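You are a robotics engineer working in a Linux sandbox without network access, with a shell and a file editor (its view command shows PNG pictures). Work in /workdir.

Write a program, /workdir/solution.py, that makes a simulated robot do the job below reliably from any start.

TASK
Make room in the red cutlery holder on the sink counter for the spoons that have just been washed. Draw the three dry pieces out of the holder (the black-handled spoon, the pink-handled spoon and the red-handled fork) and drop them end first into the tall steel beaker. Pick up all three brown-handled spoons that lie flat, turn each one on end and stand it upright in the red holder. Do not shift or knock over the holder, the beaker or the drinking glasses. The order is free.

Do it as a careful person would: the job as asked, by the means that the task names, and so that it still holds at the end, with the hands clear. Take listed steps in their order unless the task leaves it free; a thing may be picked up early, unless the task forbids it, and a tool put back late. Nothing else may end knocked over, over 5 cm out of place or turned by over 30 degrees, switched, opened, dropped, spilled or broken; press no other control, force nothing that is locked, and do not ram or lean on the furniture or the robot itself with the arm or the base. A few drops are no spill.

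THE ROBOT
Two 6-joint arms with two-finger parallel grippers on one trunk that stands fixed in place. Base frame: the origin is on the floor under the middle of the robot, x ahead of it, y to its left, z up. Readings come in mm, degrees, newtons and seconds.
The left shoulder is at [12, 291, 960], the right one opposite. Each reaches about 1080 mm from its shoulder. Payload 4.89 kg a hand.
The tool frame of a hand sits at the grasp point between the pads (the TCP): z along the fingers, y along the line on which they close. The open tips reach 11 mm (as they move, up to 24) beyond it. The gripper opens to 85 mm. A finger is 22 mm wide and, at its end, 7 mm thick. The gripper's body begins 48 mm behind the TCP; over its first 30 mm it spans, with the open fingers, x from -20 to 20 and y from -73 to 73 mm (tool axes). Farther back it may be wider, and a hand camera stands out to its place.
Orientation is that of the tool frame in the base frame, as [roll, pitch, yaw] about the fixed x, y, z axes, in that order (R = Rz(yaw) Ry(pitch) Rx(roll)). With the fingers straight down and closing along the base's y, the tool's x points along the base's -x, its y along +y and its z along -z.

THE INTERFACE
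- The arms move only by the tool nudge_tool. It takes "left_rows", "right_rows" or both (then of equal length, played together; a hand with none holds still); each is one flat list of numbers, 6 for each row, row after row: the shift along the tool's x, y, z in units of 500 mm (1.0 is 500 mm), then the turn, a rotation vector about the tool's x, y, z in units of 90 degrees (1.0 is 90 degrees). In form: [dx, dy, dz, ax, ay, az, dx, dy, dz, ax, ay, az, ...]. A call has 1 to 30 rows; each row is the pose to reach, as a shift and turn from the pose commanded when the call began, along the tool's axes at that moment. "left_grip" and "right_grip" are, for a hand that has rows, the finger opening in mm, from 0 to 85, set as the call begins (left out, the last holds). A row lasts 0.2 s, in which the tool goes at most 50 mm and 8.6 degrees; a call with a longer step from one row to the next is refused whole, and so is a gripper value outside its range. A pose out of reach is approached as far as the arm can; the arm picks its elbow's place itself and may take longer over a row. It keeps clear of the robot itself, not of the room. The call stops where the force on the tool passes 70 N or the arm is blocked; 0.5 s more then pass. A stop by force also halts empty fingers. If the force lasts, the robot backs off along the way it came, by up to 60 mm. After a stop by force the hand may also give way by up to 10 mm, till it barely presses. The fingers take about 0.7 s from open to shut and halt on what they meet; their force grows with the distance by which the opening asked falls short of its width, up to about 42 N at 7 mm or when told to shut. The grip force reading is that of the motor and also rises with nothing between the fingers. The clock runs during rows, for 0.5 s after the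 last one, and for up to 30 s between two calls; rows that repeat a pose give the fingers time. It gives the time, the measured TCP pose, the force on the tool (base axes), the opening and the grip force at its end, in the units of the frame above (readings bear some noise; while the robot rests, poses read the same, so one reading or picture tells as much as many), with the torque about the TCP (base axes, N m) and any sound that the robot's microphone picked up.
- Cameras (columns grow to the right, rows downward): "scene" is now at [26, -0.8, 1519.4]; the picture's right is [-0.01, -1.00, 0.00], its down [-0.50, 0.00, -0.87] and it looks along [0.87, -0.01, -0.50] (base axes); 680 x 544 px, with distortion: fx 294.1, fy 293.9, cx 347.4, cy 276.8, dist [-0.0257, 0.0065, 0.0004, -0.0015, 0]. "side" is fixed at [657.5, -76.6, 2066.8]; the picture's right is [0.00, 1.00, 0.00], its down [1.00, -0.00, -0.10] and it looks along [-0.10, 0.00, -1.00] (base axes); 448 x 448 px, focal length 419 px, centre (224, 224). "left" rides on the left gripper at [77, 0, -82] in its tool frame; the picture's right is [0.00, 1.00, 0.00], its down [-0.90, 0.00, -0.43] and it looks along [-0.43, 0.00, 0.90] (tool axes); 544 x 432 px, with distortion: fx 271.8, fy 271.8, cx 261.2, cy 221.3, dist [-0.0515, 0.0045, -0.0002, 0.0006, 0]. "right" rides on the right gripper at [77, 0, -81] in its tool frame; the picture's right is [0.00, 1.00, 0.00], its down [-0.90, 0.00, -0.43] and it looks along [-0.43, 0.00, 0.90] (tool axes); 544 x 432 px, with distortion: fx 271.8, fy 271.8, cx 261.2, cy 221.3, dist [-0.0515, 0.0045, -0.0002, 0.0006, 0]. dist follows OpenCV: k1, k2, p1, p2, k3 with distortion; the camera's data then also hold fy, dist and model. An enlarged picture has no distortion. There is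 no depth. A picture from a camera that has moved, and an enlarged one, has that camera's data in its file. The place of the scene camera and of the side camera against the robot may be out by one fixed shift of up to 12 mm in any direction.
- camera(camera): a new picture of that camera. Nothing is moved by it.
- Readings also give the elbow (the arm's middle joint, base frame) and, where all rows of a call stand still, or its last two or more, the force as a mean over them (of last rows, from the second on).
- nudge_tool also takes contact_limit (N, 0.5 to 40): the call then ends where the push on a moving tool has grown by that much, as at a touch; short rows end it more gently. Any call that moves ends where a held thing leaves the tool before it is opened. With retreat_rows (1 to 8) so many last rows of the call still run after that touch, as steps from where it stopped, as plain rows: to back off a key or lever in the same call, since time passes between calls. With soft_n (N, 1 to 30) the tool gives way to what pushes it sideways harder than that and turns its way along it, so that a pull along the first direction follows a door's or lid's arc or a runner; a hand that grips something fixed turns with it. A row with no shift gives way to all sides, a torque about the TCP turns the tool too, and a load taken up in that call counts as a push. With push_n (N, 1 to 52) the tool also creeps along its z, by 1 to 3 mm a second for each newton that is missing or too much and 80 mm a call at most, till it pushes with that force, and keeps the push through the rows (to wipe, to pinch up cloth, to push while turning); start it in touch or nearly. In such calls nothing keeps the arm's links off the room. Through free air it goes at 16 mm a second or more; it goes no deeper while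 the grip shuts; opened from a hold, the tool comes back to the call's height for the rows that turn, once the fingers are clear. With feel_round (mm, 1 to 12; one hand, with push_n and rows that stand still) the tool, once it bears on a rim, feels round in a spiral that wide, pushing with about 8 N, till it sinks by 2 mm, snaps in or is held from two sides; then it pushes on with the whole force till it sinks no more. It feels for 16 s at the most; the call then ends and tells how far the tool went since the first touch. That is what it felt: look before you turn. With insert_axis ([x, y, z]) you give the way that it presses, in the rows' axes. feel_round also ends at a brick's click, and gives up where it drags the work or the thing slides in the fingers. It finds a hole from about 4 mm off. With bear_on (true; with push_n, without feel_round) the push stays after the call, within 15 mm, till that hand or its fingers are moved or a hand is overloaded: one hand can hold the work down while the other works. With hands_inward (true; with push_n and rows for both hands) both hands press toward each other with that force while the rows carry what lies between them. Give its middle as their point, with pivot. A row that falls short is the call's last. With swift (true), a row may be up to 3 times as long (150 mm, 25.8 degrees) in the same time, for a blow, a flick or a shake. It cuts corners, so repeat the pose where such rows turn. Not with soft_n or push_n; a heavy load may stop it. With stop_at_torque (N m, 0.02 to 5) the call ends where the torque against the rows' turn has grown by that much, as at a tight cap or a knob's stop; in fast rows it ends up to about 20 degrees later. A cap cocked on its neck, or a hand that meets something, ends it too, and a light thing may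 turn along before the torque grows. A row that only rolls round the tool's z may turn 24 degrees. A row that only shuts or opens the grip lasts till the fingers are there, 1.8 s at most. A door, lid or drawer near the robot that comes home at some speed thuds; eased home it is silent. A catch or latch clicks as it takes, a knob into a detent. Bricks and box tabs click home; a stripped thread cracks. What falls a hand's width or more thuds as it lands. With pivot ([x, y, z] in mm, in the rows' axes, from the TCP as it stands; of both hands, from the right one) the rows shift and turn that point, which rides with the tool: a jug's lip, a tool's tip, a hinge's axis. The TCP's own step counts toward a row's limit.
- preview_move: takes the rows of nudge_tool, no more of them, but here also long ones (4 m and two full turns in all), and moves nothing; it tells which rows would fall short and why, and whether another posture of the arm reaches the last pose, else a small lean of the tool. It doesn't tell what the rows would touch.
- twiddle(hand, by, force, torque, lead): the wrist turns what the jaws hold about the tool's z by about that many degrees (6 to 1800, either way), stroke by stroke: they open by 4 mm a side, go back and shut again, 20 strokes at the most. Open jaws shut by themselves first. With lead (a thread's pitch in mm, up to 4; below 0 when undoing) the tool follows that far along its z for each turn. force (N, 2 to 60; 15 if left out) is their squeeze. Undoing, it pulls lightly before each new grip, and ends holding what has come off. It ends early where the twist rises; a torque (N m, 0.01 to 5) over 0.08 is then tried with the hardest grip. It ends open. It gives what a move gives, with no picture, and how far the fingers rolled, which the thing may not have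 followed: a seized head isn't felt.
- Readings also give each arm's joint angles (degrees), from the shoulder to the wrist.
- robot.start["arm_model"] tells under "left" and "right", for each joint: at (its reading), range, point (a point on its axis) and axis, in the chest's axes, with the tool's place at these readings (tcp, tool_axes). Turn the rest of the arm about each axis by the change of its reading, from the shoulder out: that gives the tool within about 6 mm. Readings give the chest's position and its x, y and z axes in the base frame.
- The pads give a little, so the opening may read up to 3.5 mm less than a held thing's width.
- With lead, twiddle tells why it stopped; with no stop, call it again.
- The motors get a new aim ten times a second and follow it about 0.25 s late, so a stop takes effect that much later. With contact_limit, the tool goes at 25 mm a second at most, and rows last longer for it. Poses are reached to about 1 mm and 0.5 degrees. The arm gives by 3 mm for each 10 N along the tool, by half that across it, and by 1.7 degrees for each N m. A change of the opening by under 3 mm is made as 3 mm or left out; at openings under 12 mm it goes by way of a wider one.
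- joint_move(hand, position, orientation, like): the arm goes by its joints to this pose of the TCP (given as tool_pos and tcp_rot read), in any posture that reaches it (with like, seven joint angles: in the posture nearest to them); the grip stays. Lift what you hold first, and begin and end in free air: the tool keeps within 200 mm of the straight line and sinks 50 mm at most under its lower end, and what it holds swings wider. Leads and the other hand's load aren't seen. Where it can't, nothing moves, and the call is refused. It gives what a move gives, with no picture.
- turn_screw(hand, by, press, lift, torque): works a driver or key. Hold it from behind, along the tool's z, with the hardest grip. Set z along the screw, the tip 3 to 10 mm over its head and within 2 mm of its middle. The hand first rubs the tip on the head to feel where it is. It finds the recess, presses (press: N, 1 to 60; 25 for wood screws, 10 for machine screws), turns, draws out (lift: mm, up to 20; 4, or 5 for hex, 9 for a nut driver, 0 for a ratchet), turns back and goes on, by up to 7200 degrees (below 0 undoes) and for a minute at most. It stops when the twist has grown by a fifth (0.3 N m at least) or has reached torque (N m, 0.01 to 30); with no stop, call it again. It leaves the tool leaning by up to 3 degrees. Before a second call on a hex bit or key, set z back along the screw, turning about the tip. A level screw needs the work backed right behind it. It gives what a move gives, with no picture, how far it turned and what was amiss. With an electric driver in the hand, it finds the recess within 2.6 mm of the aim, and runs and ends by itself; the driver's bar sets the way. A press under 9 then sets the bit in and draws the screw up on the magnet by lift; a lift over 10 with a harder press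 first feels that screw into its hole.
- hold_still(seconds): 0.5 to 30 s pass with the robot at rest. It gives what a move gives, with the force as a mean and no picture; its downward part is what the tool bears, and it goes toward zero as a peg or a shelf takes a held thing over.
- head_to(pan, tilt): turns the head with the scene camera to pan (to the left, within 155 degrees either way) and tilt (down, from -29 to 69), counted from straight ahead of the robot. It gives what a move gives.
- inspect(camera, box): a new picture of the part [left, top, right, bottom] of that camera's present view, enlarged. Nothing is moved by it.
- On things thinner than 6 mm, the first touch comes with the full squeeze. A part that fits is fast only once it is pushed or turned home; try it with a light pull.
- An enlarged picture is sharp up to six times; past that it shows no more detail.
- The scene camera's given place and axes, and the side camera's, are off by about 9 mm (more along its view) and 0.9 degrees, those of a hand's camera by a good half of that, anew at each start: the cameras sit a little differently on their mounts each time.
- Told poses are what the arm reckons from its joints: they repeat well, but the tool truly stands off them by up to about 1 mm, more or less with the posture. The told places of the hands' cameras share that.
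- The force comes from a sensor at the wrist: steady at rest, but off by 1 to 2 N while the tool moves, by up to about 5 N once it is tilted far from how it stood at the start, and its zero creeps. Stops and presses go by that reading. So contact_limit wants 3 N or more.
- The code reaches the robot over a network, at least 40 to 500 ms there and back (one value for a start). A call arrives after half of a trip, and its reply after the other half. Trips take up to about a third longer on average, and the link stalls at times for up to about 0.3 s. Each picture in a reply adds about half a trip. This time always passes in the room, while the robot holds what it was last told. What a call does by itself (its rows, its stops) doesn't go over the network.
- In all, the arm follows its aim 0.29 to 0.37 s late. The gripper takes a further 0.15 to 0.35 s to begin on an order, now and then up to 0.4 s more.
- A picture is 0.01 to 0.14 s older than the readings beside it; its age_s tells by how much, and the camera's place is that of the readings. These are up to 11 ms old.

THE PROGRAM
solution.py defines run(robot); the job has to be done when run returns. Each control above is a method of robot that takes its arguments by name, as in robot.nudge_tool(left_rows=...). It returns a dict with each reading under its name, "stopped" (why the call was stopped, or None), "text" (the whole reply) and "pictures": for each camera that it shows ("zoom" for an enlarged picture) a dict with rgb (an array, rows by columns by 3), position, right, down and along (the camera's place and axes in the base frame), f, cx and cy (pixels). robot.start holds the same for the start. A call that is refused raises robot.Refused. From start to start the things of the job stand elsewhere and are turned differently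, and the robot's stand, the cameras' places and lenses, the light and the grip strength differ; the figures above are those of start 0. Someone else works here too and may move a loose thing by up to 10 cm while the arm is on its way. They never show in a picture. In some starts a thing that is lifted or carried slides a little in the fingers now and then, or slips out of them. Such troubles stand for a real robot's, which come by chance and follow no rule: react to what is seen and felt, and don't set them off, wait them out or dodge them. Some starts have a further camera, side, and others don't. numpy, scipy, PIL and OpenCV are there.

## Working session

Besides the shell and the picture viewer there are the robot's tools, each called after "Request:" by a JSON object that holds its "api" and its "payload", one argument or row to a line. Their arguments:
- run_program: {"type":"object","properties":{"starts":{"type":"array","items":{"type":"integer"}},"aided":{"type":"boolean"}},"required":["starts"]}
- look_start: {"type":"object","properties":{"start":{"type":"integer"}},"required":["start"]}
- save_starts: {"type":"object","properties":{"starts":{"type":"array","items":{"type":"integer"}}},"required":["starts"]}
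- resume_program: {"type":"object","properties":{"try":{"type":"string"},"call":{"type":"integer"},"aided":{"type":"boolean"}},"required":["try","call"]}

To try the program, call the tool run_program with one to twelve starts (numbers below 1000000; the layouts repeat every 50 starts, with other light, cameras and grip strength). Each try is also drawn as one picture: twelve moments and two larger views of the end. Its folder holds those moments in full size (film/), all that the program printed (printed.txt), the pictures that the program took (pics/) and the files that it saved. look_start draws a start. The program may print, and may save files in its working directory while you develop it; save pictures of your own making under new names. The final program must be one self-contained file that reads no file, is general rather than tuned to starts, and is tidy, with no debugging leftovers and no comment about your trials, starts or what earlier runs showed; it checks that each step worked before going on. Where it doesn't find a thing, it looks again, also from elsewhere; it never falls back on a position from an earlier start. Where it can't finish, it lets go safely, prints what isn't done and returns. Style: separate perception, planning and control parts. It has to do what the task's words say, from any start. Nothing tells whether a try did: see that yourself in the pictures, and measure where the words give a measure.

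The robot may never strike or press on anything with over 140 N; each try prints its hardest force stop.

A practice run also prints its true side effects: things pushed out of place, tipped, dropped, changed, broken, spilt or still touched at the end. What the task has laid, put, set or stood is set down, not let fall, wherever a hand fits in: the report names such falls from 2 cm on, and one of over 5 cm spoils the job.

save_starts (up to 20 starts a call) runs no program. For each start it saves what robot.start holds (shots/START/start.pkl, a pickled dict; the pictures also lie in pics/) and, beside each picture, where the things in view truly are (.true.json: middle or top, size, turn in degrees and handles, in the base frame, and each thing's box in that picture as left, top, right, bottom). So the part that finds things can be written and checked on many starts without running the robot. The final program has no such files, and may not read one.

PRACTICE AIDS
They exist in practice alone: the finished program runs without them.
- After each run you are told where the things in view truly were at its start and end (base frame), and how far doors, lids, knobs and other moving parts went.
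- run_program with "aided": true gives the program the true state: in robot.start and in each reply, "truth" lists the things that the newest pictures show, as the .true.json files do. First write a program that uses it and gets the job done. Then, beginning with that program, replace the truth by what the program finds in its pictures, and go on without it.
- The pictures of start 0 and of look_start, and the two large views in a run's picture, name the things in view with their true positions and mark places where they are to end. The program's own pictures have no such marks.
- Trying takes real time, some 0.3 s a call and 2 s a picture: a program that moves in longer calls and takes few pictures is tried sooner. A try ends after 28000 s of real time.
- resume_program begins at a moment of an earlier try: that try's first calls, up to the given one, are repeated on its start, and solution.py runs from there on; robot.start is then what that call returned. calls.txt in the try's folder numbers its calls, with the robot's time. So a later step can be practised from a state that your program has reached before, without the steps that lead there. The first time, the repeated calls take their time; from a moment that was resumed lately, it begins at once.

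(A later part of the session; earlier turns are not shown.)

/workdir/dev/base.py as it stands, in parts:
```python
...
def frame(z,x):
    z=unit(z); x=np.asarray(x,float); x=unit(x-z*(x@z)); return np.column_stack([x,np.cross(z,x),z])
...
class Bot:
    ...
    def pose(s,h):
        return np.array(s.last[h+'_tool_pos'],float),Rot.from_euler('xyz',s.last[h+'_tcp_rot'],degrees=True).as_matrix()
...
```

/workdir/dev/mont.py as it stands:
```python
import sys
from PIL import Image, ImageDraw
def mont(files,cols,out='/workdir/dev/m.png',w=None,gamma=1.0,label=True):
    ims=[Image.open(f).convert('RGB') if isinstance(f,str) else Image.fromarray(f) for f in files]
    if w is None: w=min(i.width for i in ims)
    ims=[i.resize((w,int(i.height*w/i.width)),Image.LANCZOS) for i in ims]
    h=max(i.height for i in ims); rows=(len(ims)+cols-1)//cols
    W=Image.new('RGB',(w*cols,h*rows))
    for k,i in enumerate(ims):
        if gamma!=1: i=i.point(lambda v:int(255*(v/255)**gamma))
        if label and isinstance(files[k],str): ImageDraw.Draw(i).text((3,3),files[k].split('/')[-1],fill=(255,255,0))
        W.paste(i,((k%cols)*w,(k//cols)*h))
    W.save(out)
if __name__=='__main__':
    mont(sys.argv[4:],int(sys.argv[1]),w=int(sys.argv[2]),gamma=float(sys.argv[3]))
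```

View /workdir/dev/m.png

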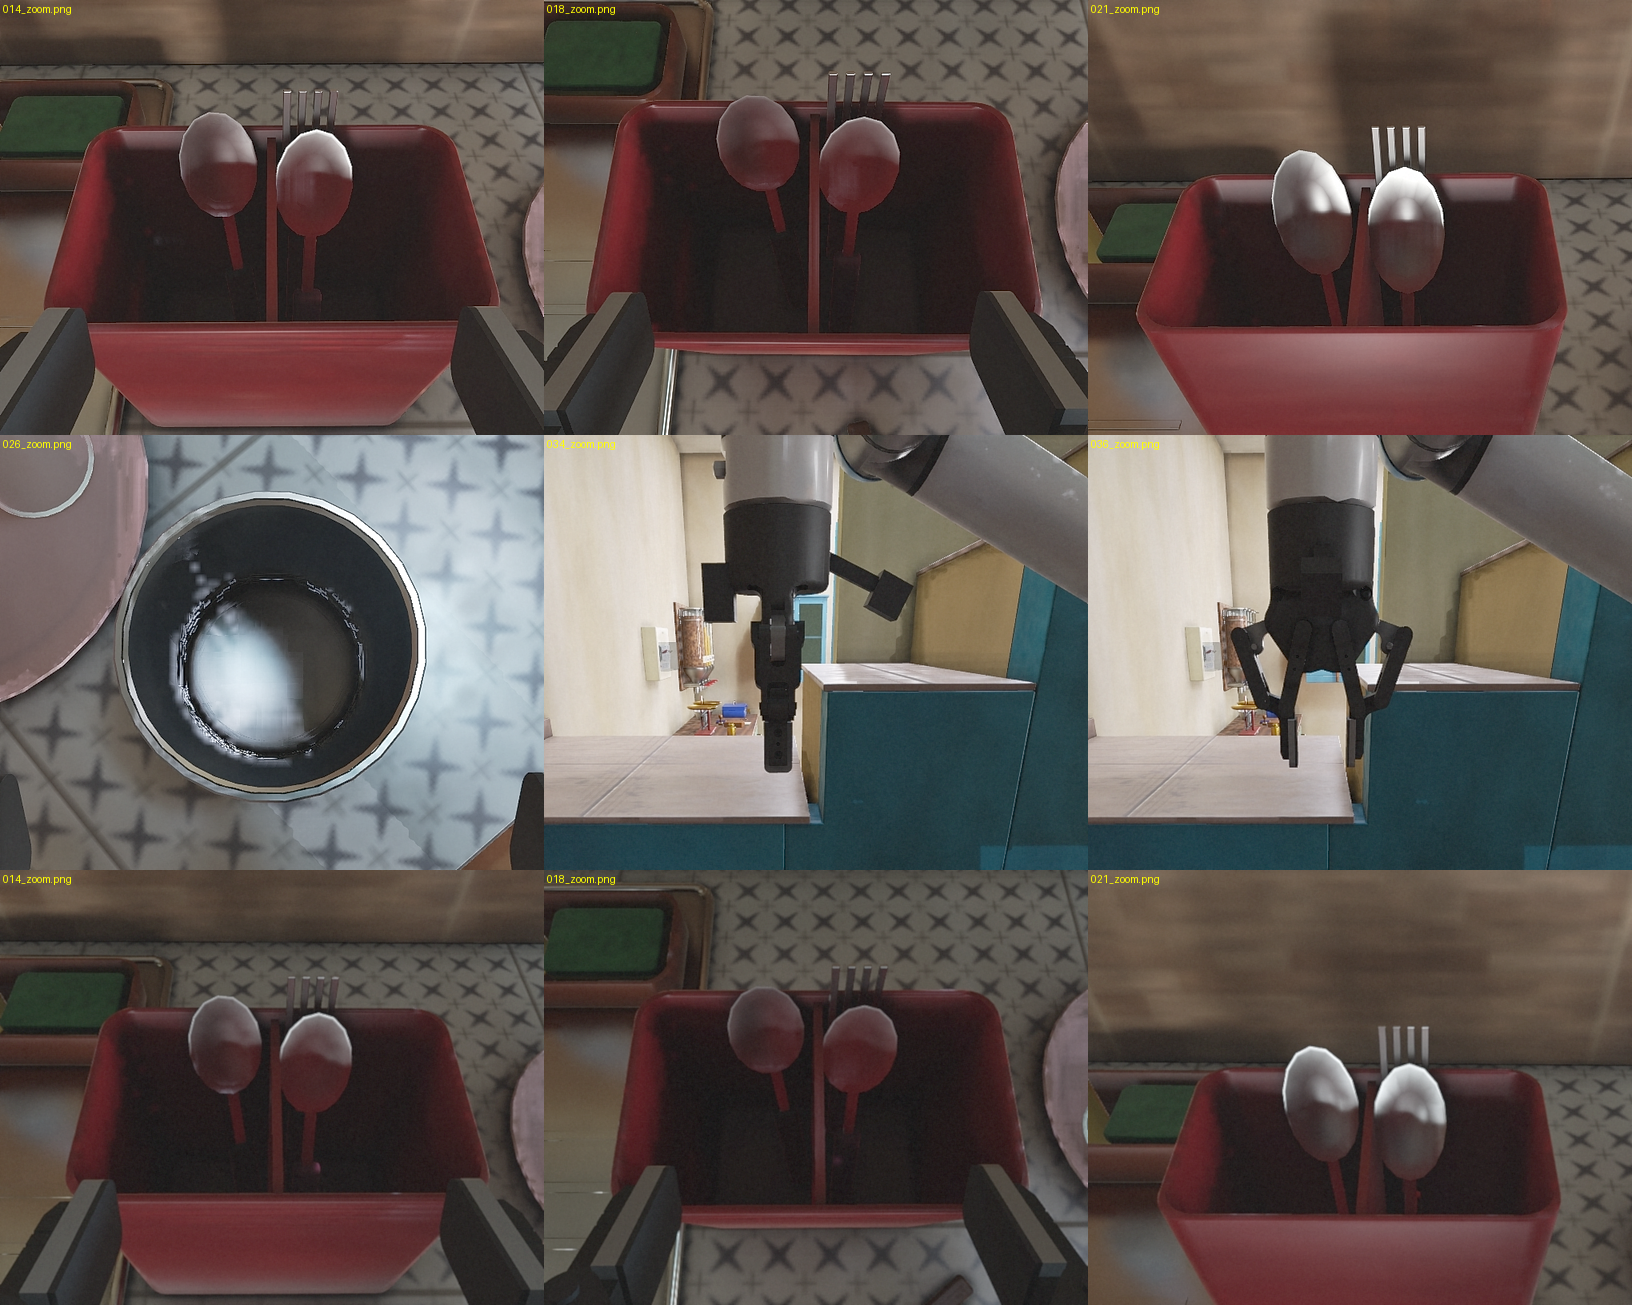

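```bash
cd /workdir; cat > dev/cal_test.py <<'E'
import pickle,sys,time,math,itertools
import numpy as np,cv2
from scipy.spatial.transform import Rotation as Rot
from scipy.optimize import least_squares
class View:
    def __init__(self,pic,mount=np.zeros(6)):
        self.pic=pic; self.rgb=pic['rgb']
        told=Rot.from_matrix(np.column_stack([pic['right'],pic['down'],pic['along']]))
        self.pos=np.asarray(pic['position'],float)+told.apply(mount[:3])
        self.axes=(told*Rot.from_rotvec(mount[3:6],degrees=True)).as_matrix()
        self.focal=np.array([pic['f'],pic.get('fy',pic['f'])]); self.centre=np.array([pic['cx'],pic['cy']])
        self.dist=np.asarray(pic.get('dist',np.zeros(5)),float)
    def project(self,P):
        d=(np.asarray(P,float)-self.pos)@self.axes
        z=np.maximum(d[...,2],1e-3); x=np.clip(d[...,0]/z,-2,2); y=np.clip(d[...,1]/z,-2,2)
        k1,k2,p1,p2,k3=self.dist; r=x*x+y*y; k=1+r*(k1+r*(k2+r*k3))
        return np.stack([x*k+2*p1*x*y+p2*(r+2*x*x),y*k+p1*(r+2*y*y)+2*p2*x*y],-1)*self.focal+self.centre
    def rays(self,px):
        n=((np.asarray(px,float)-self.centre)/self.focal).reshape(-1,1,2)
        n=cv2.undistortPoints(n,np.eye(3),self.dist).reshape(-1,2)
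        return np.column_stack([n,np.ones(len(n))])@self.axes.T
    def on_plane(self,px,z):
        r=self.rays(px); return self.pos+r*((z-self.pos[2])/r[:,2])[:,None]
    def plan(self,corner,shape,z,step=1.):
        i,j=np.indices(shape); P=np.stack([corner[0]+i*step,corner[1]+j*step,np.full(shape,z)],-1)
        m=self.project(P).astype(np.float32); H,W=self.rgb.shape[:2]
        ok=(m[...,0]>1)&(m[...,0]<W-2)&(m[...,1]>1)&(m[...,1]<H-2)
        return cv2.remap(self.rgb,m[...,0],m[...,1],cv2.INTER_CUBIC),ok
def matches(a,b,centre,z,reach):
    corner=np.array(centre[:2])-(200,300); shape=(400,600); r=18
    G=[];O=[]
    for v in(a,b):
        im,ok=v.plan(corner,shape,z); g=np.log(im.astype(np.float32).mean(2)+8)
        G.append(cv2.GaussianBlur(g,(0,0),1.)-cv2.GaussianBlur(g,(0,0),6)); O.append(ok)
    ok=cv2.erode((O[0]&O[1]).astype(np.uint8),np.ones((2*(r+reach)+1,)*2),borderValue=0)
    A=[];B=[]
    for i in range(0,shape[0],20):
        for j in range(0,shape[1],20):
            if not ok[i,j]: continue
            s=cv2.matchTemplate(G[1][i-r-reach:i+r+reach+1,j-r-reach:j+r+reach+1],G[0][i-r:i+r+1,j-r:j+r+1],cv2.TM_CCOEFF_NORMED)
            m,n=np.unravel_index(s.argmax(),s.shape)
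            if s[m,n]<0.8 or not(0<m<2*reach and 0<n<2*reach): continue
            cm=s[m-1,n]-2*s[m,n]+s[m+1,n]; cn=s[m,n-1]-2*s[m,n]+s[m,n+1]
            if max(cm,cn)>-0.03: continue
            A.append([corner[0]+i,corner[1]+j,z]); B.append([corner[0]+i+m-reach+(s[m-1,n]-s[m+1,n])/2/cm,corner[1]+j+n-reach+(s[m,n-1]-s[m,n+1])/2/cn,z])
    return a.project(np.reshape(A,(-1,3))),b.project(np.reshape(B,(-1,3)))
def calib(pics,centre,zs=1.0):
    x=np.zeros(7); sig=np.array([5,5,5,.5,.5,.5,zs])
    for n,reach in [(k,14) for k in range(2,len(pics)+1)]+[(len(pics),4)]:
        V=[View(p,x) for p in pics]
        M=[(i,j,*matches(V[i],V[j],centre,920+x[6],reach)) for i,j in itertools.combinations(range(n),2) if j==i+1 or reach<10]
        def res(x):
            V=[View(p,x) for p in pics]
            return np.concatenate([(V[i].on_plane(a,920+x[6])-V[j].on_plane(b,920+x[6]))[:,:2].ravel() for i,j,a,b in M if len(a)]+[np.tile(x/sig*0.2,100)])
        x=least_squares(res,x,loss='cauchy',f_scale=1.0).x
        r=res(x)[:-700]
        print('  ',[len(m[2]) for m in M],np.round(x,2),'med',np.round(np.median(np.abs(r)),2))
    return x
if __name__=='__main__':
  out={}
  for s in (0,3,4):
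    log=pickle.load(open(f'runs/005_start{s}/log.pkl','rb'))
    pics=[r['pictures'][c] for t,c,b,r in log if t=='cal' and c=='right']
    t=time.time(); x=calib(pics,[620,-100]); print(s,time.time()-t); out[s]=x
    calib(pics,[620,-100],100.)
  pickle.dump(out,open('dev/cal.pkl','wb'))
E
python3 dev/cal_test.py
```

```text
   [250] [-0.03  2.5   2.91 -0.12  0.12  0.05  0.55] med 0.09
   [252, 270] [ 1.27  2.38  2.19 -0.17  0.07  0.1   0.72] med 0.09
   [249, 270, 234] [ 1.37  1.51  0.52 -0.31  0.04  0.18  1.17] med 0.12
   [246, 246, 282, 277, 220, 234] [ 1.57  1.53  0.77 -0.31  0.02  0.24  1.17] med 0.14
0 3.900318145751953
   [250] [ 0.03  2.85  1.45 -0.14  0.12  0.05  0.77] med 0.09
   [253, 272] [ 1.27  2.26  2.11 -0.19  0.07  0.1   0.78] med 0.1
   [249, 270, 234] [ 1.39  1.48  0.52 -0.32  0.04  0.18  1.21] med 0.12
   [246, 244, 282, 276, 219, 234] [ 1.58  1.52  0.76 -0.32  0.02  0.24  1.19] med 0.14
   [228] [-0.02  3.    1.6   0.03  0.32  0.33 -0.07] med 0.1
   [236, 261] [-1.04  4.4   1.3   0.15  0.3   0.26 -0.1 ] med 0.08
   [232, 263, 190] [-1.05  3.94  0.18  0.07  0.29  0.44  0.19] med 0.1
   [232, 206, 243, 269, 195, 184] [-1.09  4.2   0.82  0.1   0.3   0.49  0.11] med 0.11
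3 3.8972342014312744
   [228] [-0.03  2.95  1.78  0.03  0.32  0.33 -0.09] med 0.1
   [236, 260] [-1.03  4.4   1.33  0.15  0.3   0.27 -0.11] med 0.08
   [233, 263, 190] [-1.04  3.93  0.16  0.07  0.29  0.44  0.2 ] med 0.1
   [232, 206, 243, 269, 195, 185] [-1.09  4.19  0.81  0.1   0.3   0.49  0.11] med 0.11
   [192] [ 0.06 -2.52 -1.67  0.07  0.8   0.05 -0.08] med 0.14
   [194, 238] [-4.08 -0.13 -7.63  0.1   0.76  0.05  0.68] med 0.11
   [197, 243, 195] [-3.37  0.02 -7.42  0.14  0.64  0.14  0.44] med 0.16
   [197, 193, 245, 223, 182, 196] [-3.46 -0.14 -8.02  0.12  0.65  0.11  0.41] med 0.17
4 3.811476945877075
   [192] [ 0.05 -2.55 -1.43  0.08  0.8   0.04 -0.14] med 0.14
   [194, 238] [-4.15 -0.22 -7.73  0.09  0.77  0.04  0.76] med 0.12
   [199, 244, 195] [-3.36  0.01 -7.33  0.14  0.64  0.14  0.46] med 0.16
   [198, 193, 245, 223, 181, 196] [-3.46 -0.14 -8.01  0.12  0.65  0.11  0.42] med 0.17
```

```bash
cd /workdir; cat > dev/meas.py <<'E'
import sys; sys.path.insert(0,'dev')
from cal_test import *
from mont import mont
cal=pickle.load(open('dev/cal.pkl','rb'))
log=pickle.load(open('runs/005_start0/log.pkl','rb'))
Z=[View(r['pictures']['zoom'],cal[0]) for t,c,b,r in log if b is not None]
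def tri(obs):
    A=np.zeros((3,3));b=np.zeros(3)
    for v,px in obs:
        r=v.rays([px])[0]; r/=np.linalg.norm(r); M=np.eye(3)-np.outer(r,r); A+=M; b+=M@v.pos
    return np.round(np.linalg.solve(A,b),1)
print('divider far top',tri([(Z[0],(272,138)),(Z[1],(815-544,114)),(Z[2],(1366-1088,187))]))
print('tine L',tri([(Z[0],(287,91)),(Z[1],(833-544,74)),(Z[2],(1375-1088,127))]))
print('tine R',tri([(Z[0],(334,91)),(Z[1],(886-544,74)),(Z[2],(1421-1088,127))]))
print('A tip',tri([(Z[0],(317,129)),(Z[1],(864-544,117)),(Z[2],(1404-1088,167))]))
# gripper
for k,pts in ((4,[(778,772),(765,772),(792,772),(762,720),(797,720),(755,680),(802,680),(752,622),(804,622),(735,590),(828,585),(724,505),(831,505),(702,563),(703,621),(734,621),(864,604),(884,570),(910,586),(894,621)]),(5,[(1290,767),(1298,767),(1281,755),(1280,715),(1262,705),(1232,635),(1265,620),(1322,670),(1305,668)])):
    r=[r for t,c,b,r in log if b is not None][k]; v=View(r['pictures']['zoom'])
    for p in pts:
        d=v.rays([(p[0]-544*(k-3),p[1]-435)])[0]; P=v.pos+d*(-250-v.pos[1])/d[1]
        print(p,np.round([450-P[0],1300-P[2]]),end='; ')
    print()
l3=pickle.load(open('runs/003_start0/log.pkl','rb'))
v=View([r['pictures']['zoom'] for t,c,b,r in l3 if b is not None][3],cal[0])
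def grid(im,step):
    im=(255*(im/255.)**0.6).astype(np.uint8); im[::int(10/step),::int(10/step)]=(0,255,0); im[1::int(10/step),::int(10/step)]=(0,255,0); return im
a=grid(v.plan((480,30),(800,240),924,.25)[0],.25).transpose(1,0,2)
b=grid(Z[1].plan((730,-80),(480,800),1085,.25)[0],.25)
c=grid(Z[3].plan((573,-470),(480,800),1070,.25)[0],.25)
d=grid(Z[0].plan((720,-80),(240,800),920,.25)[0],.25)
mont([np.vstack([a,b]),np.vstack([d,c])],2)
E
python3 dev/meas.py
```

```text
divider far top [ 835.5   19.  1082.8]
tine L [ 835.4   12.4 1110.7]
tine R [ 835.5   -7.4 1110.5]
A tip [ 823.4   -0.  1100.2]
(778, 772) [ 2. 18.]; (765, 772) [-9. 18.]; (792, 772) [14. 18.]; (762, 720) [-11. -24.]; (797, 720) [ 18. -24.]; (755, 680) [-16. -54.]; (802, 680) [ 21. -54.]; (752, 622) [-18. -95.]; (804, 622) [ 22. -95.]; (735, 590) [ -30. -116.]; (828, 585) [  39. -119.]; (724, 505) [ -36. -168.]; (831, 505) [  39. -168.]; (702, 563) [ -53. -133.]; (703, 621) [-55. -96.]; (734, 621) [-31. -96.]; (864, 604) [  66. -107.]; (884, 570) [  80. -129.]; (910, 586) [ 100. -118.]; (894, 621) [ 90. -95.]; 
(1290, 767) [-25.  13.]; (1298, 767) [-18.  13.]; (1281, 755) [-32.   3.]; (1280, 715) [-32. -28.]; (1262, 705) [-46. -36.]; (1232, 635) [-67. -86.]; (1265, 620) [-41. -96.]; (1322, 670) [  2. -62.]; (1305, 668) [-11. -63.]; 
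```

View /workdir/dev/m.png

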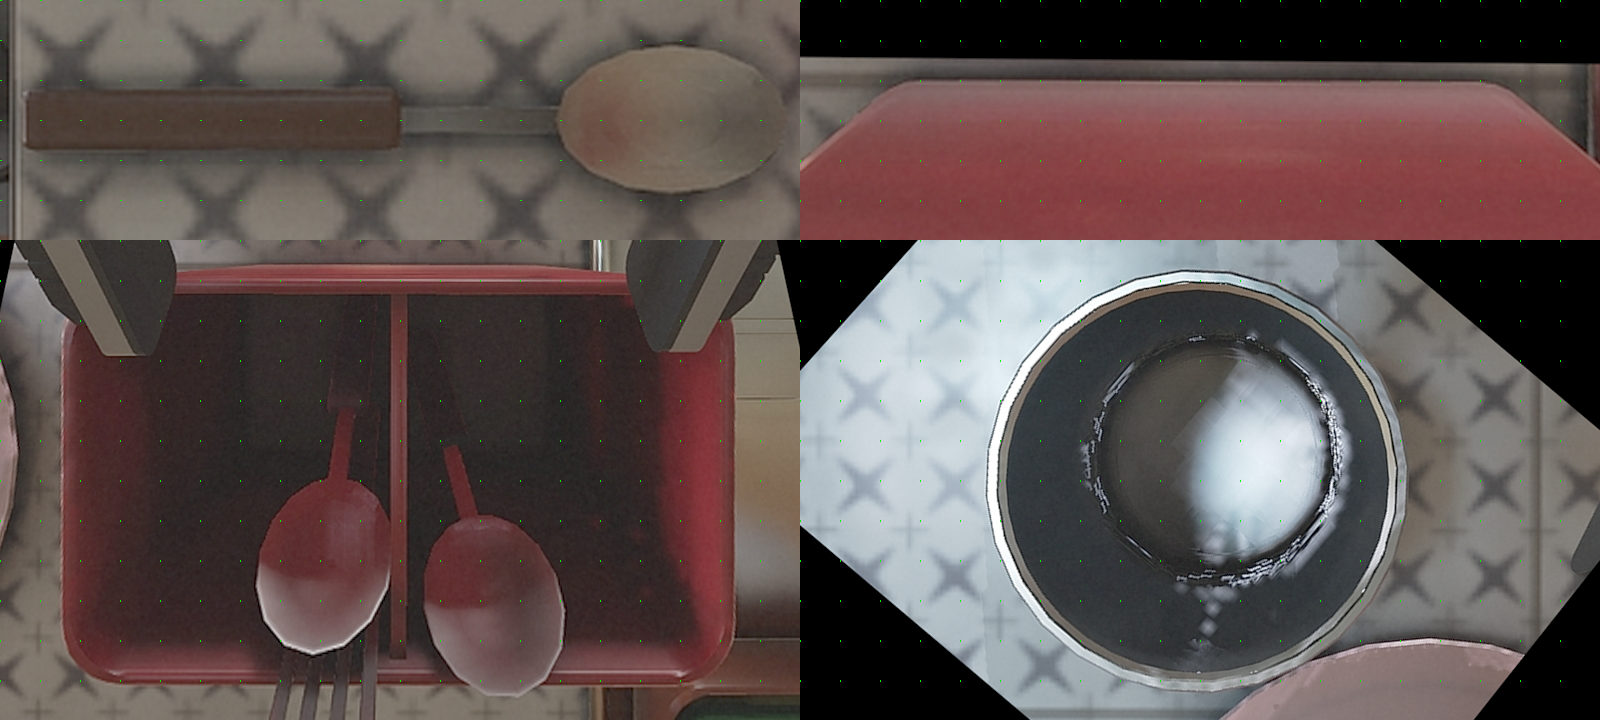

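```bash
cd /workdir; df -h . | tail -1; python3 - <<'E'
import pickle
log=pickle.load(open('runs/005_start0/log.pkl','rb'))+pickle.load(open('runs/003_start0/log.pkl','rb'))
S={}
for l in log:
    for t in l[3]['truth']: S[(t['name'],str(t.get('centre',t.get('top'))))]=t['size']
for k,v in S.items():
    if k[0] not in('spoon','fork'): print(k,v)
E
mkdir -p src; cat > src/a_head.py <<'E'
"""Move the dry cutlery from the red holder to the beaker; stand the washed spoons in the holder.

Every piece is carried by the sides of its head, so that it goes into its container handle first.
The file has four parts: shared geometry, perception, planning and control. Lengths are in mm and
angles in degrees, in the robot's base frame unless said otherwise.
"""
import heapq
import itertools
import math
from dataclasses import dataclass, field, replace

import cv2
import numpy as np
from scipy.optimize import least_squares
from scipy.spatial.transform import Rotation

# ==================================================================================================
# Shared geometry
# ==================================================================================================

COUNTER_HEIGHT = 920.0                          # nominal; measured when the cameras are calibrated
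WORK_AREA = ((380.0, -620.0), (1020.0, 680.0))  # corners of the area that the arms can serve
HOLDER_HALF = np.array([51.0, 84.0])            # half depth and half width at the rim
HOLDER_HEIGHT = 165.0
HOLDER_WALL = 5.0
HOLDER_FLOOR = 4.0
BEAKER_RADII = (47.7, 52.5)                     # inner and outer edge of the rim
BEAKER_HEIGHT = 150.0
BEAKER_FLOOR = 7.0
TRAY_RADIUS = 125.0
TRAY_HEIGHT = 20.0
GLASS_HEIGHT = 100.0
HALF_LENGTH = 92.5                              # of a piece of cutlery
HALF_THICKNESS = 4.0
HANDLE_WIDTH = 14.0
HEAD_WIDTH = {"spoon": 30.0, "fork": 19.0}      # as the fingers feel it
HEAD_MIDDLE = 68.0                              # from the middle of the piece

CAMERA_IN_TOOL = np.array([77.0, 0.0, -82.0])
SIGHT_IN_TOOL = np.array([-0.431, 0.0, 0.902])
UP = np.array([0.0, 0.0, 1.0])
FINGERS_DOWN = np.diag([1.0, -1.0, -1.0])


def unit(vectors):
    return vectors / np.maximum(np.linalg.norm(vectors, axis=-1, keepdims=True), 1e-9)


def heading(yaw):
    """Level unit vector(s) for the given yaw(s)."""
    angle = np.radians(yaw)
    return np.stack([np.cos(angle), np.sin(angle), np.zeros_like(angle)], -1)


def yaw_axes(yaw):
    """Rotation matrices about the vertical."""
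    ahead = heading(yaw)
    return np.stack([ahead, np.cross(UP, ahead), np.broadcast_to(UP, ahead.shape)], -1)


def yaw_of(vector):
    return math.degrees(math.atan2(vector[1], vector[0]))


def wrap(angle):
    return (angle + 180.0) % 360.0 - 180.0


def place(points, origins, axes):
    """Points given in a body's frame, for each of many poses of that body."""
    return origins[:, None, :] + points @ np.swapaxes(axes, 1, 2)


def tool_axes(pose):
    """Tool axes of hand pose(s) [x, y, z, yaw, roll, pitch].

    At zero roll and pitch the fingers point down and the camera stands out towards the yaw.
    Pitch swings the fingers towards the yaw, which brings the camera on top.
    """
    angles = np.asarray(pose)[..., 3:] * (1, 1, -1)
    return Rotation.from_euler("ZXY", angles, degrees=True).as_matrix() @ FINGERS_DOWN


def hand_pose(position, axes):
    angles = Rotation.from_matrix(axes @ FINGERS_DOWN).as_euler("ZXY", degrees=True)
    return np.concatenate([position, angles * (1, 1, -1)])


def shifted(pose, shift):
    return np.concatenate([pose[:3] + shift, pose[3:]])


@dataclass(eq=False)
class Piece:
    """A piece of cutlery. Its axes run towards the head, across the head and through its face."""
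    kind: str
    centre: np.ndarray
    axes: np.ndarray
    score: float = 0.0
    brown: bool = False

    @property
    def along(self):
        return self.axes[:, 0]

    def point(self, distance):
        return self.centre + np.multiply.outer(distance, self.along)

    def into_tool(self, pose):
        axes = tool_axes(pose)
        return replace(self, centre=(self.centre - pose[:3]) @ axes, axes=axes.T @ self.axes)

    def out_of_tool(self, pose):
        axes = tool_axes(pose)
        return replace(self, centre=pose[:3] + axes @ self.centre, axes=axes @ self.axes)


@dataclass(eq=False)
class Holder:
    """The cutlery holder: the middle of its rim, and the yaw of the divider in it."""
    rim: np.ndarray
    yaw: float

    def local(self, points):
        return (points - self.rim) @ yaw_axes(self.yaw)

    def world(self, points):
        return self.rim + np.asarray(points) @ yaw_axes(self.yaw).T


E
cat > src/b_perc.py <<'E'
# ==================================================================================================
# Perception
# ==================================================================================================

class View:
    """A picture with its camera. `mount` corrects the told camera pose: shift, then turn."""

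    def __init__(self, picture, mount=(0.0,) * 6):
        told = Rotation.from_matrix(
            np.column_stack([picture["right"], picture["down"], picture["along"]]))
        self.rgb = picture["rgb"]
        self.position = np.asarray(picture["position"], float) + told.apply(mount[:3])
        self.axes = (told * Rotation.from_rotvec(mount[3:6], degrees=True)).as_matrix()
        self.focal = np.array([picture["f"], picture.get("fy", picture["f"])])
        self.middle = np.array([picture["cx"], picture["cy"]])
        self.distortion = np.asarray(picture.get("dist", np.zeros(5)), float)
        self.size = np.array(self.rgb.shape[1::-1])
        self.edge_fields = {}

    def project(self, points):
        seen = (points - self.position) @ self.axes
        flat = np.clip(seen[..., :2] / np.maximum(seen[..., 2:], 1e-3), -2.0, 2.0)
        if self.distortion.any():
            k1, k2, p1, p2, k3 = self.distortion
            x, y = flat[..., 0], flat[..., 1]
            square = x * x + y * y
            gain = 1 + square * (k1 + square * (k2 + square * k3))
            flat = np.stack([x * gain + 2 * p1 * x * y + p2 * (square + 2 * x * x),
                             y * gain + 2 * p2 * x * y + p1 * (square + 2 * y * y)], -1)
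        return flat * self.focal + self.middle

    def shows(self, points):
        pixels = self.project(points)
        return ((pixels > 2) & (pixels < self.size - 3)).all(-1)

    def on_plane(self, pixels, height):
        flat = ((pixels - self.middle) / self.focal).reshape(-1, 1, 2)
        flat = cv2.undistortPoints(flat, np.eye(3), self.distortion).reshape(-1, 2)
        rays = np.column_stack([flat, np.ones(len(flat))]) @ self.axes.T
        return self.position + rays * (height - self.position[2]) / rays[:, 2:]

    def pixels_per_mm(self, point):
        return self.focal[0] / max((point - self.position) @ self.axes[:, 2], 50.0)

    def colours(self, points):
        return sample(self.rgb, self.project(points)).astype(float)

    def edge_match(self, outline, origins, axes, slack):
        """For each pose and outline point, how well an edge within `slack` mm runs along it."""
        blur = round(slack * self.pixels_per_mm(origins[0]) * 2) / 2
        if blur not in self.edge_fields:
            self.edge_fields[blur] = edge_field(self.rgb, blur)
        pixels = self.project(place(outline[:, :3], origins, axes))
        ahead = self.project(place(outline[:, :3] + outline[:, 3:], origins, axes))
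        return (sample(self.edge_fields[blur], pixels) * doubled(unit(ahead - pixels))).sum(-1)


def sample(image, pixels):
    """The image's values at the given pixels; zero outside it."""
    columns, rows = np.moveaxis(np.rint(pixels).astype(int), -1, 0)
    inside = (columns >= 0) & (columns < image.shape[1]) & (rows >= 0) & (rows < image.shape[0])
    values = image[rows * inside, columns * inside]
    values[~inside] = 0
    return values


def doubled(directions):
    """Directions with their angle doubled, so that opposite ones become equal."""
    x, y = directions[..., 0], directions[..., 1]
    return np.stack([x * x - y * y, 2 * x * y], -1)


def edge_field(rgb, blur):
    """Doubled edge direction at each pixel; its length nears 1 wherever an edge is clear."""
    tones = cv2.GaussianBlur(np.log(rgb.astype(np.float32) + 25), (0, 0), 1.0)
    slopes = np.stack([cv2.Sobel(tones, -1, 1, 0), cv2.Sobel(tones, -1, 0, 1)], -1) / 8
    energy = (slopes ** 2).sum((2, 3))
    edges = -doubled(slopes).sum(2) / (energy + 0.025 ** 2)[..., None]
    return cv2.GaussianBlur(edges, (0, 0), max(blur, 0.5))


def plan_image(views, corner, shape, height, step):
    """The views laid onto a level plane (columns along x, rows along y), and where they reach."""
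    rows, columns = np.indices(shape)
    points = np.stack([corner[0] + columns * step, corner[1] + rows * step,
                       np.full(shape, height)], -1)
    image, covered = np.zeros((*shape, 3), np.uint8), np.zeros(shape, bool)
    for view in views:
        pixels = view.project(points).astype(np.float32)
        inside = view.shows(points)
        blur = 0.35 * step * view.pixels_per_mm(points.mean((0, 1)))
        smooth = cv2.GaussianBlur(view.rgb, (0, 0), blur)
        image[inside] = cv2.remap(smooth, pixels, None, cv2.INTER_CUBIC)[inside]
        covered |= inside
    return image, covered


def climb(score, start, spread, rounds=9, count=200):
    """Maximise a score of many parameter rows near `start` by the cross-entropy method."""
    random = np.random.default_rng(0)
    mean, covariance = np.array(start, float), np.diag(np.square(spread))
    for _ in range(rounds):
        trials = np.vstack([mean, random.multivariate_normal(mean, covariance, count)])
        best = trials[np.argsort(-score(trials))[:count // 12]]
        mean, covariance = best.mean(0), 0.85 * np.cov(best.T) + 0.15 * covariance
    return mean, float(score(mean[None])[0])


# --- Outlines: rows of [point, direction] in the frame of the thing ---

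def line(start, end, count):
    start, end = np.array(start, float), np.array(end, float)
    points = start + (np.arange(count)[:, None] + 0.5) / count * (end - start)
    return np.hstack([points, np.tile(unit(end - start), (count, 1))])


def ellipse(middle, half_x, half_y, count):
    spokes = heading(np.arange(count) * 360.0 / count)
    scale = (half_x, half_y, 0.0)
    return np.hstack([spokes * scale + (middle, 0, 0), unit(np.cross(UP, spokes) * scale)])


def bar(start, end, width, count, middle=0.0, height=0.0):
    """The two long edges of a strip that runs along x."""
    return np.vstack([line((start, y, height), (end, y, height), count)
                      for y in (middle - width / 2, middle + width / 2)])


HANDLE_SIDES = bar(-HALF_LENGTH, 0, HANDLE_WIDTH, 12, height=1.0)
HANDLE_ENDS = np.vstack([line((x, -6, 2), (x, 6, 2), 3) for x in (-HALF_LENGTH, 0)])
NECK = bar(4, 38, 7, 5)
TINES = (-10.0, -3.3, 3.3, 10.0)
HEADS = {
    "spoon": ellipse(HEAD_MIDDLE, 28.0, 18.0, 28),
    "fork": np.vstack([bar(62, 92, 3.3, 3, y) for y in TINES]
                      + [line((93.5, y - 1, 0), (93.5, y + 1, 0), 2) for y in TINES]),
}
WHOLE = {kind: np.vstack([HANDLE_SIDES, HANDLE_ENDS, NECK, head]) for kind, head in HEADS.items()}
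BEAKER_RIM = np.vstack([ellipse(0, radius, radius, 48) for radius in BEAKER_RADII])
TRAY_RIM = ellipse(0, TRAY_RADIUS, TRAY_RADIUS, 96)


def around(point, reach):
    """A square search area."""
    return point[:2] - reach, point[:2] + reach


def level_poses(parameters, height):
    """Origins and axes for rows of [x, y, yaw]."""
    origins = np.column_stack([parameters[:, :2], np.full(len(parameters), height)])
    return origins, yaw_axes(parameters[:, 2])


def search_level(views, outline, area, height, yaws, count):
    """The best fits of an outline that lies level in the area, as (score, origin, axes, view)."""
    step = 1.5
    corner = np.array(area[0])
    shape = tuple(((np.array(area[1]) - corner) / step).astype(int)[::-1])
    image, covered = plan_image(views, corner, shape, height, step)
    edges = edge_field(image, 0.7) * cv2.erode(covered.astype(np.uint8), np.ones((9, 9)))[..., None]
    radius = int(np.linalg.norm(outline[:, :2], axis=1).max() / step) + 2
    best, best_yaw = np.full(shape, -1.0), np.zeros(shape)
    for yaw in yaws:
        turn = yaw_axes(yaw)[:2, :2].T
        columns, rows = np.rint(outline[:, :2] @ turn / step).astype(int).T + radius
        kernel = np.zeros((2 * radius + 1, 2 * radius + 1, 2), np.float32)
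        np.add.at(kernel, (rows, columns), doubled(outline[:, 3:5] @ turn) / len(outline))
        match = sum(cv2.filter2D(edges[..., k], -1, kernel[..., k], borderType=cv2.BORDER_CONSTANT)
                    for k in range(2))
        best_yaw[match > best] = yaw
        best = np.maximum(best, match)
    fits = []
    for _ in range(count):
        row, column = np.unravel_index(best.argmax(), shape)
        cv2.circle(best, (int(column), int(row)), int(18 / step), -1.0, -1)
        start = np.array([*(corner + step * np.array([column, row])), best_yaw[row, column]])
        view = min(views, key=lambda v: np.abs(v.project((*start[:2], height)) / v.size - 0.5).max())
        fit, score = climb(
            lambda rows, v=view: v.edge_match(outline, *level_poses(rows, height), 0.7).mean(1),
            start, (1.5, 1.5, 1.5), rounds=5, count=100)
        origins, axes = level_poses(fit[None], height)
        fits.append((score, origins[0], axes[0], view))
    return sorted(fits, key=lambda fit: -fit[0])


# --- Calibration of a hand camera ---

def match_patches(first, second, middle, height, reach):
    """Pixels of the same spots of the counter's pattern in two views."""
    corner, shape, half = middle[:2] - (200, 300), (600, 400), 18
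    plans, shared = [], np.ones(shape, np.uint8)
    for view in (first, second):
        image, covered = plan_image([view], corner, shape, height, 1.0)
        tones = np.log(image.astype(np.float32).mean(2) + 8)
        plans.append(cv2.GaussianBlur(tones, (0, 0), 1) - cv2.GaussianBlur(tones, (0, 0), 6))
        shared &= covered
    wide = half + reach
    shared = cv2.erode(shared, np.ones((2 * wide + 1, 2 * wide + 1)), borderValue=0)
    pairs = []
    for row, column in np.argwhere(shared[::20, ::20]) * 20:
        likeness = cv2.matchTemplate(
            plans[1][row - wide:row + wide + 1, column - wide:column + wide + 1],
            plans[0][row - half:row + half + 1, column - half:column + half + 1],
            cv2.TM_CCOEFF_NORMED)
        _, peak, _, (x, y) = cv2.minMaxLoc(likeness)
        if peak < 0.8 or not (0 < x < 2 * reach and 0 < y < 2 * reach):
            continue
        before = np.array([likeness[y, x - 1], likeness[y - 1, x]])
        after = np.array([likeness[y, x + 1], likeness[y + 1, x]])
        bend = before + after - 2 * peak
        if bend.max() < -0.03:
            spot = corner + (column, row)
            shift = np.array([x, y]) - reach + (before - after) / (2 * bend)
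            pairs.append([(*spot, height), (*(spot + shift), height)])
    pairs = np.reshape(pairs, (-1, 2, 3))
    return first.project(pairs[:, 0]), second.project(pairs[:, 1])


def calibrate(pictures, middle):
    """The mount correction and counter height at which the pictures agree, or None."""
    spread = np.array([5, 5, 5, 0.5, 0.5, 0.5, 3])

    def mismatch(fit, matches):
        views, height = [View(picture, fit) for picture in pictures], COUNTER_HEIGHT + fit[6]
        return np.concatenate([(views[i].on_plane(a, height) - views[j].on_plane(b, height))[:, :2]
                               for i, j, a, b in matches]).ravel()

    fit = np.zeros(7)
    chain = [(k, k + 1) for k in range(len(pictures) - 1)]
    stages = [(chain[:k + 1], 14) for k in range(len(chain))]
    for pairs, reach in stages + [(list(itertools.combinations(range(len(pictures)), 2)), 4)]:
        views = [View(picture, fit) for picture in pictures]
        matches = [(i, j, *match_patches(views[i], views[j], middle, COUNTER_HEIGHT + fit[6], reach))
                   for i, j in pairs]
        matches = [match for match in matches if len(match[2]) >= 15]
        if len(matches) < 0.6 * len(pairs):
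            return None
        fit = least_squares(lambda x, m=matches: np.append(mismatch(x, m), x / spread), fit,
                            loss="cauchy").x
    if np.median(np.abs(mismatch(fit, matches))) > 0.6:
        return None
    return fit[:6], COUNTER_HEIGHT + fit[6]


# --- Containers ---

def holder_wireframe():
    """Points on the holder's rim, foot and corners, and the outward direction at each."""
    corner_radius = 13.0
    points, outward = [], []
    for signs in itertools.product((-1, 1), repeat=2):
        corner = np.append((HOLDER_HALF - corner_radius) * signs, 0.0)
        for axis, share, level in itertools.product((0, 1), (0.12, 0.37, 0.62, 0.87), (0, 1)):
            normal = np.eye(3)[axis] * signs[axis]
            spot = corner * np.where(np.arange(3) == axis, 1.0, share)
            points.append(spot + normal * (corner_radius - level) - UP * HOLDER_HEIGHT * level)
            outward.append(unit(normal + UP * (1 - 2 * level)))
        diagonal = unit(np.append(signs, 0.0))
        for share in (0.15, 0.4, 0.65, 0.9):
            points.append(corner + diagonal * (corner_radius + 1) - UP * HOLDER_HEIGHT * share)
            outward.append(diagonal)
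    return np.array(points), np.array(outward)


def find_holder(view, area, counter):
    """The holder, by its red silhouette, or None."""
    red, green, blue = cv2.split(cv2.GaussianBlur(view.rgb.astype(np.float32), (0, 0), 1.0))
    redness = np.clip(((red - 2 * green + blue) / (red + green + blue + 10) - 0.1) / 0.2, 0, 1)
    points, outward = holder_wireframe()
    height = counter + HOLDER_HEIGHT

    def contrast(rows, gap):
        inner, outer = (
            sample(redness, view.project(place(points + side * outward, *level_poses(rows, height))))
            for side in (-gap, gap))
        return (inner - outer).mean(1)

    grid = np.array(list(itertools.product(np.arange(area[0][0], area[1][0], 14.0),
                                           np.arange(area[0][1], area[1][1], 14.0),
                                           (-60.0, -30.0, 0.0, 30.0, 60.0, 90.0))))
    fit = grid[contrast(grid, 14).argmax()]
    fit, _ = climb(lambda rows: contrast(rows, 8) + contrast(rows, 4), fit, (8, 8, 10))
    fit, score = climb(lambda rows: (contrast(rows, 4) + contrast(rows, 1.2)) / 2, fit, (2, 2, 2))
    holder = Holder(np.array([fit[0], fit[1], height]), wrap(2 * fit[2]) / 2)
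    holder.score = score
    return holder if score > 0.1 else None


def find_beaker(views, area, counter):
    """The middle of the beaker's rim, or None."""
    score, middle, _, _ = search_level(views, BEAKER_RIM, area, counter + BEAKER_HEIGHT, [0.0], 3)[0]
    return middle if score > 0.4 else None


def find_tray(views, area, counter):
    """The middle of the tray that the glasses stand on, or None."""
    score, middle, _, _ = search_level(views, TRAY_RIM, area, counter + TRAY_HEIGHT, [0.0], 3)[0]
    return middle if score > 0.25 else None


# --- Cutlery ---

def handle_colours(view, piece):
    """Colours along the handle's middle and along either side of it."""
    spine = piece.point(np.linspace(-85, -8, 24))
    return [view.colours(spine + piece.axes @ (0, side, 2)) for side in (0, -14, 14)]


def find_lying(views, area, counter, kinds, count=8):
    """The pieces of the given kinds that lie flat in the area, the clearest first."""
    candidates = []
    for kind in kinds:
        for score, centre, axes, view in search_level(
                views, WHOLE[kind], area, counter + HALF_THICKNESS + 1, np.arange(0, 360, 3.0), count):
            piece = Piece(kind, centre, axes, score)
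            piece.colours = handle_colours(view, piece)
            piece.brown = True
            candidates.append(piece)
    return distinct(candidates, 0.4, np.linspace(-70, 70, 8))


def distinct(pieces, least_score, stations):
    """The clear pieces, less those that are only a poorer fit to the same spot."""
    kept = []
    for piece in sorted(pieces, key=lambda p: -p.score):
        spots = piece.point(stations)[:, None]
        overlaps = [np.linalg.norm(spots - other.point(stations), axis=-1).min(1) < 16
                    for other in kept]
        if piece.score > least_score and all(overlap.mean() < 0.2 for overlap in overlaps):
            kept.append(piece)
    return kept


def standing_poses(rows, holder):
    """Origins and axes for rows of [head x, head y, foot x, foot y, spin] in the holder's frame."""
    lean = (rows[:, :2] - rows[:, 2:4]) / (HALF_LENGTH + HEAD_MIDDLE)
    along = unit(np.column_stack([lean, np.sqrt(np.maximum(1 - (lean ** 2).sum(1), 0.1))]))
    across = unit(np.cross(along, heading(rows[:, 4])))
    feet = np.column_stack([rows[:, 2:4], np.full(len(rows), HOLDER_FLOOR + 1 - HOLDER_HEIGHT)])
    axes = np.stack([along, across, np.cross(along, across)], -1)
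    return holder.world(feet + along * HALF_LENGTH), yaw_axes(holder.yaw) @ axes


def standing_score(rows, outline, views, holder, slack):
    """Edge match of the part of each posed outline that the holder's walls leave in sight."""
    origins, axes = standing_poses(rows, holder)
    points = holder.local(place(outline[:, :3], origins, axes))
    inner = HOLDER_HALF - HOLDER_WALL
    total, weight = 0.0, 0.0
    for view in views:
        eye = holder.local(view.position)
        crossing = eye[:2] + (points - eye)[..., :2] * eye[2] / (eye[2] - points[..., 2:])
        seen = (points[..., 2] > 0) | (np.abs(crossing) < inner).all(-1)
        total += (view.edge_match(outline, origins, axes, slack) * seen).sum(1)
        weight += 0.75 * seen.sum(1) + 0.25 * len(outline)
    trespass = (np.maximum(np.abs(rows[:, 2:4]) - inner, 0).sum(1)
                + np.maximum(-rows[:, 3] * np.sign(rows[:, 1]), 0))
    return total / weight - 0.01 * trespass


def find_standing(views, holder, kinds):
    """The pieces that stand head up in the holder, from two or more views, the clearest first."""
    random = np.random.default_rng(0)
    depth, width = HOLDER_HALF - HOLDER_WALL
    rows = random.uniform((-depth, 4, -depth, 4, -70), (depth, width, depth, width, 70), (40000, 5))
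    rows[::2] *= (1, -1, 1, -1, 1)
    candidates = []
    for kind in kinds:
        outline = np.vstack([HEADS[kind], NECK])
        rough = np.concatenate([standing_score(part, HEADS[kind][::2], views, holder, 1.5)
                                for part in np.split(rows, 10)])
        for _ in range(7 if kind == "spoon" else 4):
            fit = rows[rough.argmax()]
            rough[np.linalg.norm(rows[:, :2] - fit[:2], axis=1) < 7] = -1
            for slack, spread in ((1.2, (3, 3, 18, 18, 20)), (0.4, (1.5, 2.5, 8, 8, 10))):
                fit, score = climb(
                    lambda trials, o=outline, s=slack: standing_score(trials, o, views, holder, s),
                    fit, spread, count=300)
            origins, axes = standing_poses(fit[None], holder)
            candidates.append(Piece(kind, origins[0], axes[0], score))
    return distinct(candidates, 0.2, np.array([HEAD_MIDDLE]))


def find_held(view, piece, pivot):
    """Where a held piece really is. Between the pads it can slide and swing about `pivot`."""
    outline = np.vstack([WHOLE[piece.kind], HANDLE_ENDS, HANDLE_ENDS])

    def poses(rows):
        turns = Rotation.from_rotvec(rows[:, :1] * piece.axes[:, 1], degrees=True).as_matrix()
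        arms = piece.centre - pivot + rows[:, 1:2] * piece.along + rows[:, 2:] * piece.axes[:, 2]
        return pivot + np.einsum("nij,nj->ni", turns, arms), turns @ piece.axes

    def score(rows, slack):
        doubt = ((rows / (120, 70, 20)) ** 2).sum(1)
        return view.edge_match(outline, *poses(rows), slack).mean(1) - doubt

    grid = np.array(list(itertools.product(np.arange(-30, 30.1, 0.75), np.arange(-16, 8.1, 2),
                                           (-4, -2, 0, 2, 4))))
    fit, quality = climb(lambda rows: score(rows, 0.4), grid[score(grid, 0.8).argmax()], (1, 2, 1))
    origins, axes = poses(fit[None])
    return replace(piece, centre=origins[0], axes=axes[0], score=quality)


E
cat > dev/t1.py <<'E'
import pickle,time,sys
sys.path.insert(0,'dev')
exec(open('src/a_head.py').read()+open('src/b_perc.py').read())
np.set_printoptions(precision=1,suppress=True)
cal=pickle.load(open('dev/cal.pkl','rb'))
for s in (0,3,4):
    log=pickle.load(open(f'runs/005_start{s}/log.pkl','rb'))
    Z=[View(r['pictures']['zoom'],cal[s]) for t,c,b,r in log if b is not None]
    R=[View(r['pictures'][c],cal[s]) for t,c,b,r in log if b is None]
    cz=920+cal[s][6]
    for v in Z[:3]+R[4:7]:
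        t=time.time(); H=find_holder(v,around(np.array([790,20.]),130),cz); print(H.rim,round(H.yaw,1),round(H.score,2),round(time.time()-t,2))
    t=time.time()
    for p in find_standing([Z[0],Z[2]],H,['spoon','fork']): print(p.kind,round(p.score,2),p.centre,p.point(92.5),round(math.degrees(math.asin(p.along[2]))),round(yaw_of(p.axes[:,1])-90))
    print(time.time()-t); t=time.time()
    print([(round(f[0],2),f[1]) for f in search_level([R[7]],BEAKER_RIM,WORK_AREA,cz+150,[0.],3)],time.time()-t); t=time.time()
    for p in find_lying([R[1]],((450,-300),(800,200)),cz,['spoon']): print(round(p.score,2),p.centre,round(yaw_of(p.along)))
    print(time.time()-t)
E
python3 dev/t1.py
```

```text
/dev/vda        252G  1.6G   80G   2% /
[ 790.8   20.1 1086.2] -1.7 0.26 0.2
[ 821.    50.9 1086.2] 88.6 0.26 0.18
[ 796.7   19.5 1086.2] 0.6 0.25 0.18
[ 792.    20.2 1086.2] -0.0 0.25 0.23
[ 820.9  -11.4 1086.2] -89.2 0.25 0.23
[ 794.3   19.5 1086.2] -1.7 0.32 0.2
spoon 0.86 [ 799.7   37.1 1013.6] [ 828.7   45.1 1101.1] 71 16
spoon 0.85 [ 786.6    1.1 1011.5] [ 822.2   -0.1 1096.9] 67 1
fork 0.57 [ 773.4   90.8 1015.4] [ 796.3   82.1 1104.6] 75 -73
fork 0.55 [ 774.1   49.  1009.6] [ 737.2   64.6 1092.9] 64 -5
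fork 0.46 [ 781.1  -40.9 1007.5] [ 740.9  -22.6 1088.8] 62 -8
spoon 0.45 [ 777.    46.1 1008.5] [ 738.    30.1 1090.8] 63 3
spoon 0.44 [ 778.3   -0.9 1008.6] [ 737.8   10.2 1091. ] 63 -3
3.104186773300171
[(0.81, array([ 633.2, -371. , 1071.2])), (0.27, array([ 764.2, -341.5, 1071.2])), (0.21, array([ 582.2, -449.5, 1071.2]))] 0.416156530380249
0.82 [579.4  60.3 926.2] 1
0.72 [609.7 -28.5 926.2] -168
0.52 [658.3 113.9 926.2] -1
0.5 [ 681.8 -250.1  926.2] 147
0.49 [699.8  53.8 926.2] -144
0.47 [472.6  92.8 926.2] -94
1.9873099327087402
[ 742.2   20.9 1085.1] 0.3 0.23 0.16
[ 739.3   17.7 1085.1] -0.5 0.32 0.16
[ 728.2  -11.4 1085.1] 89.4 0.19 0.16
[ 712.5   18.3 1085.1] 0.3 0.18 0.19
[ 739.5   20.7 1085.1] -0.3 0.29 0.19
[ 742.6   21.3 1085.1] 0.3 0.29 0.2
spoon 0.84 [ 748.7   36.9 1012.3] [ 778.6   44.8 1099.4] 70 9
spoon 0.8 [ 735.6    1.2 1009.4] [ 773.6    0.  1093.7] 66 2
fork 0.62 [ 737.8   18.5 1004.8] [ 690.8   19.5 1084.4] 59 -1
fork 0.5 [ 726.6   40.7 1008. ] [ 687.9   54.7 1090.8] 64 -5
fork 0.47 [ 730.8   44.7 1006.7] [ 689.2   31.8 1088.4] 62 4
fork 0.46 [ 730.8   -8.7 1006.8] [ 689.   -20.  1088.5] 62 4
3.0839052200317383
[(0.74, array([ 535.4, -314.4, 1070.1])), (0.34, array([ 694.4, -263.1, 1070.1])), (0.31, array([ 694.5, -319.1, 1070.1]))] 0.3391878604888916
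0.83 [504.2  24.9 925.1] -179
0.81 [ 544.2 -133.7  925.1] -3
0.47 [608.1 112.5 925.1] -1
0.44 [ 692.  -247.9  925.1] 148
0.43 [ 678.4 -209.6  925.1] -137
1.6775588989257812
[ 848.8   23.2 1085.4] -1.6 0.19 0.15
[ 839.9   23.8 1085.4] -0.2 0.22 0.15
[ 844.8   20.  1085.4] -0.2 0.14 0.15
[ 849.1   24.3 1085.4] -1.6 0.18 0.18
[ 838.4   16.5 1085.4] 1.4 0.21 0.18
[ 842.2   18.  1085.4] -9.5 0.22 0.18
spoon 0.85 [ 847.6   37.  1011.4] [ 880.6   45.8 1097.4] 68 14
spoon 0.79 [ 835.1    2.5 1008.2] [ 876.1   -0.1 1091.1] 64 -8
spoon 0.66 [ 826.9  -26.6 1003.8] [ 794.     9.7 1082.3] 58 -8
spoon 0.62 [ 826.8   -6.9 1006.8] [ 788.8  -28.9 1088.2] 62 2
fork 0.6 [ 886.3   42.5 1009.2] [ 875.7    4.8 1093. ] 65 55
fork 0.52 [ 868.5  -35.5 1013.1] [ 868.3   -6.1 1100.8] 71 -74
2.82918381690979
[(0.71, array([ 579.5, -365.2, 1070.4])), (0.33, array([ 774.5, -338.1, 1070.4])), (0.32, array([ 586.5, -461.7, 1070.4]))] 0.3305480480194092
0.72 [ 565.1 -163.8  925.4] 108
0.69 [697.1 -13.2 925.4] 126
0.48 [ 682.4 -240.8  925.4] 154
0.46 [ 529.6 -143.   925.4] -77
0.4 [534.4  90.1 925.4] 81
1.3563823699951172Traceback (most recent call last):
  File "<stdin>", line 5, in <module>
KeyError: 'size'
```

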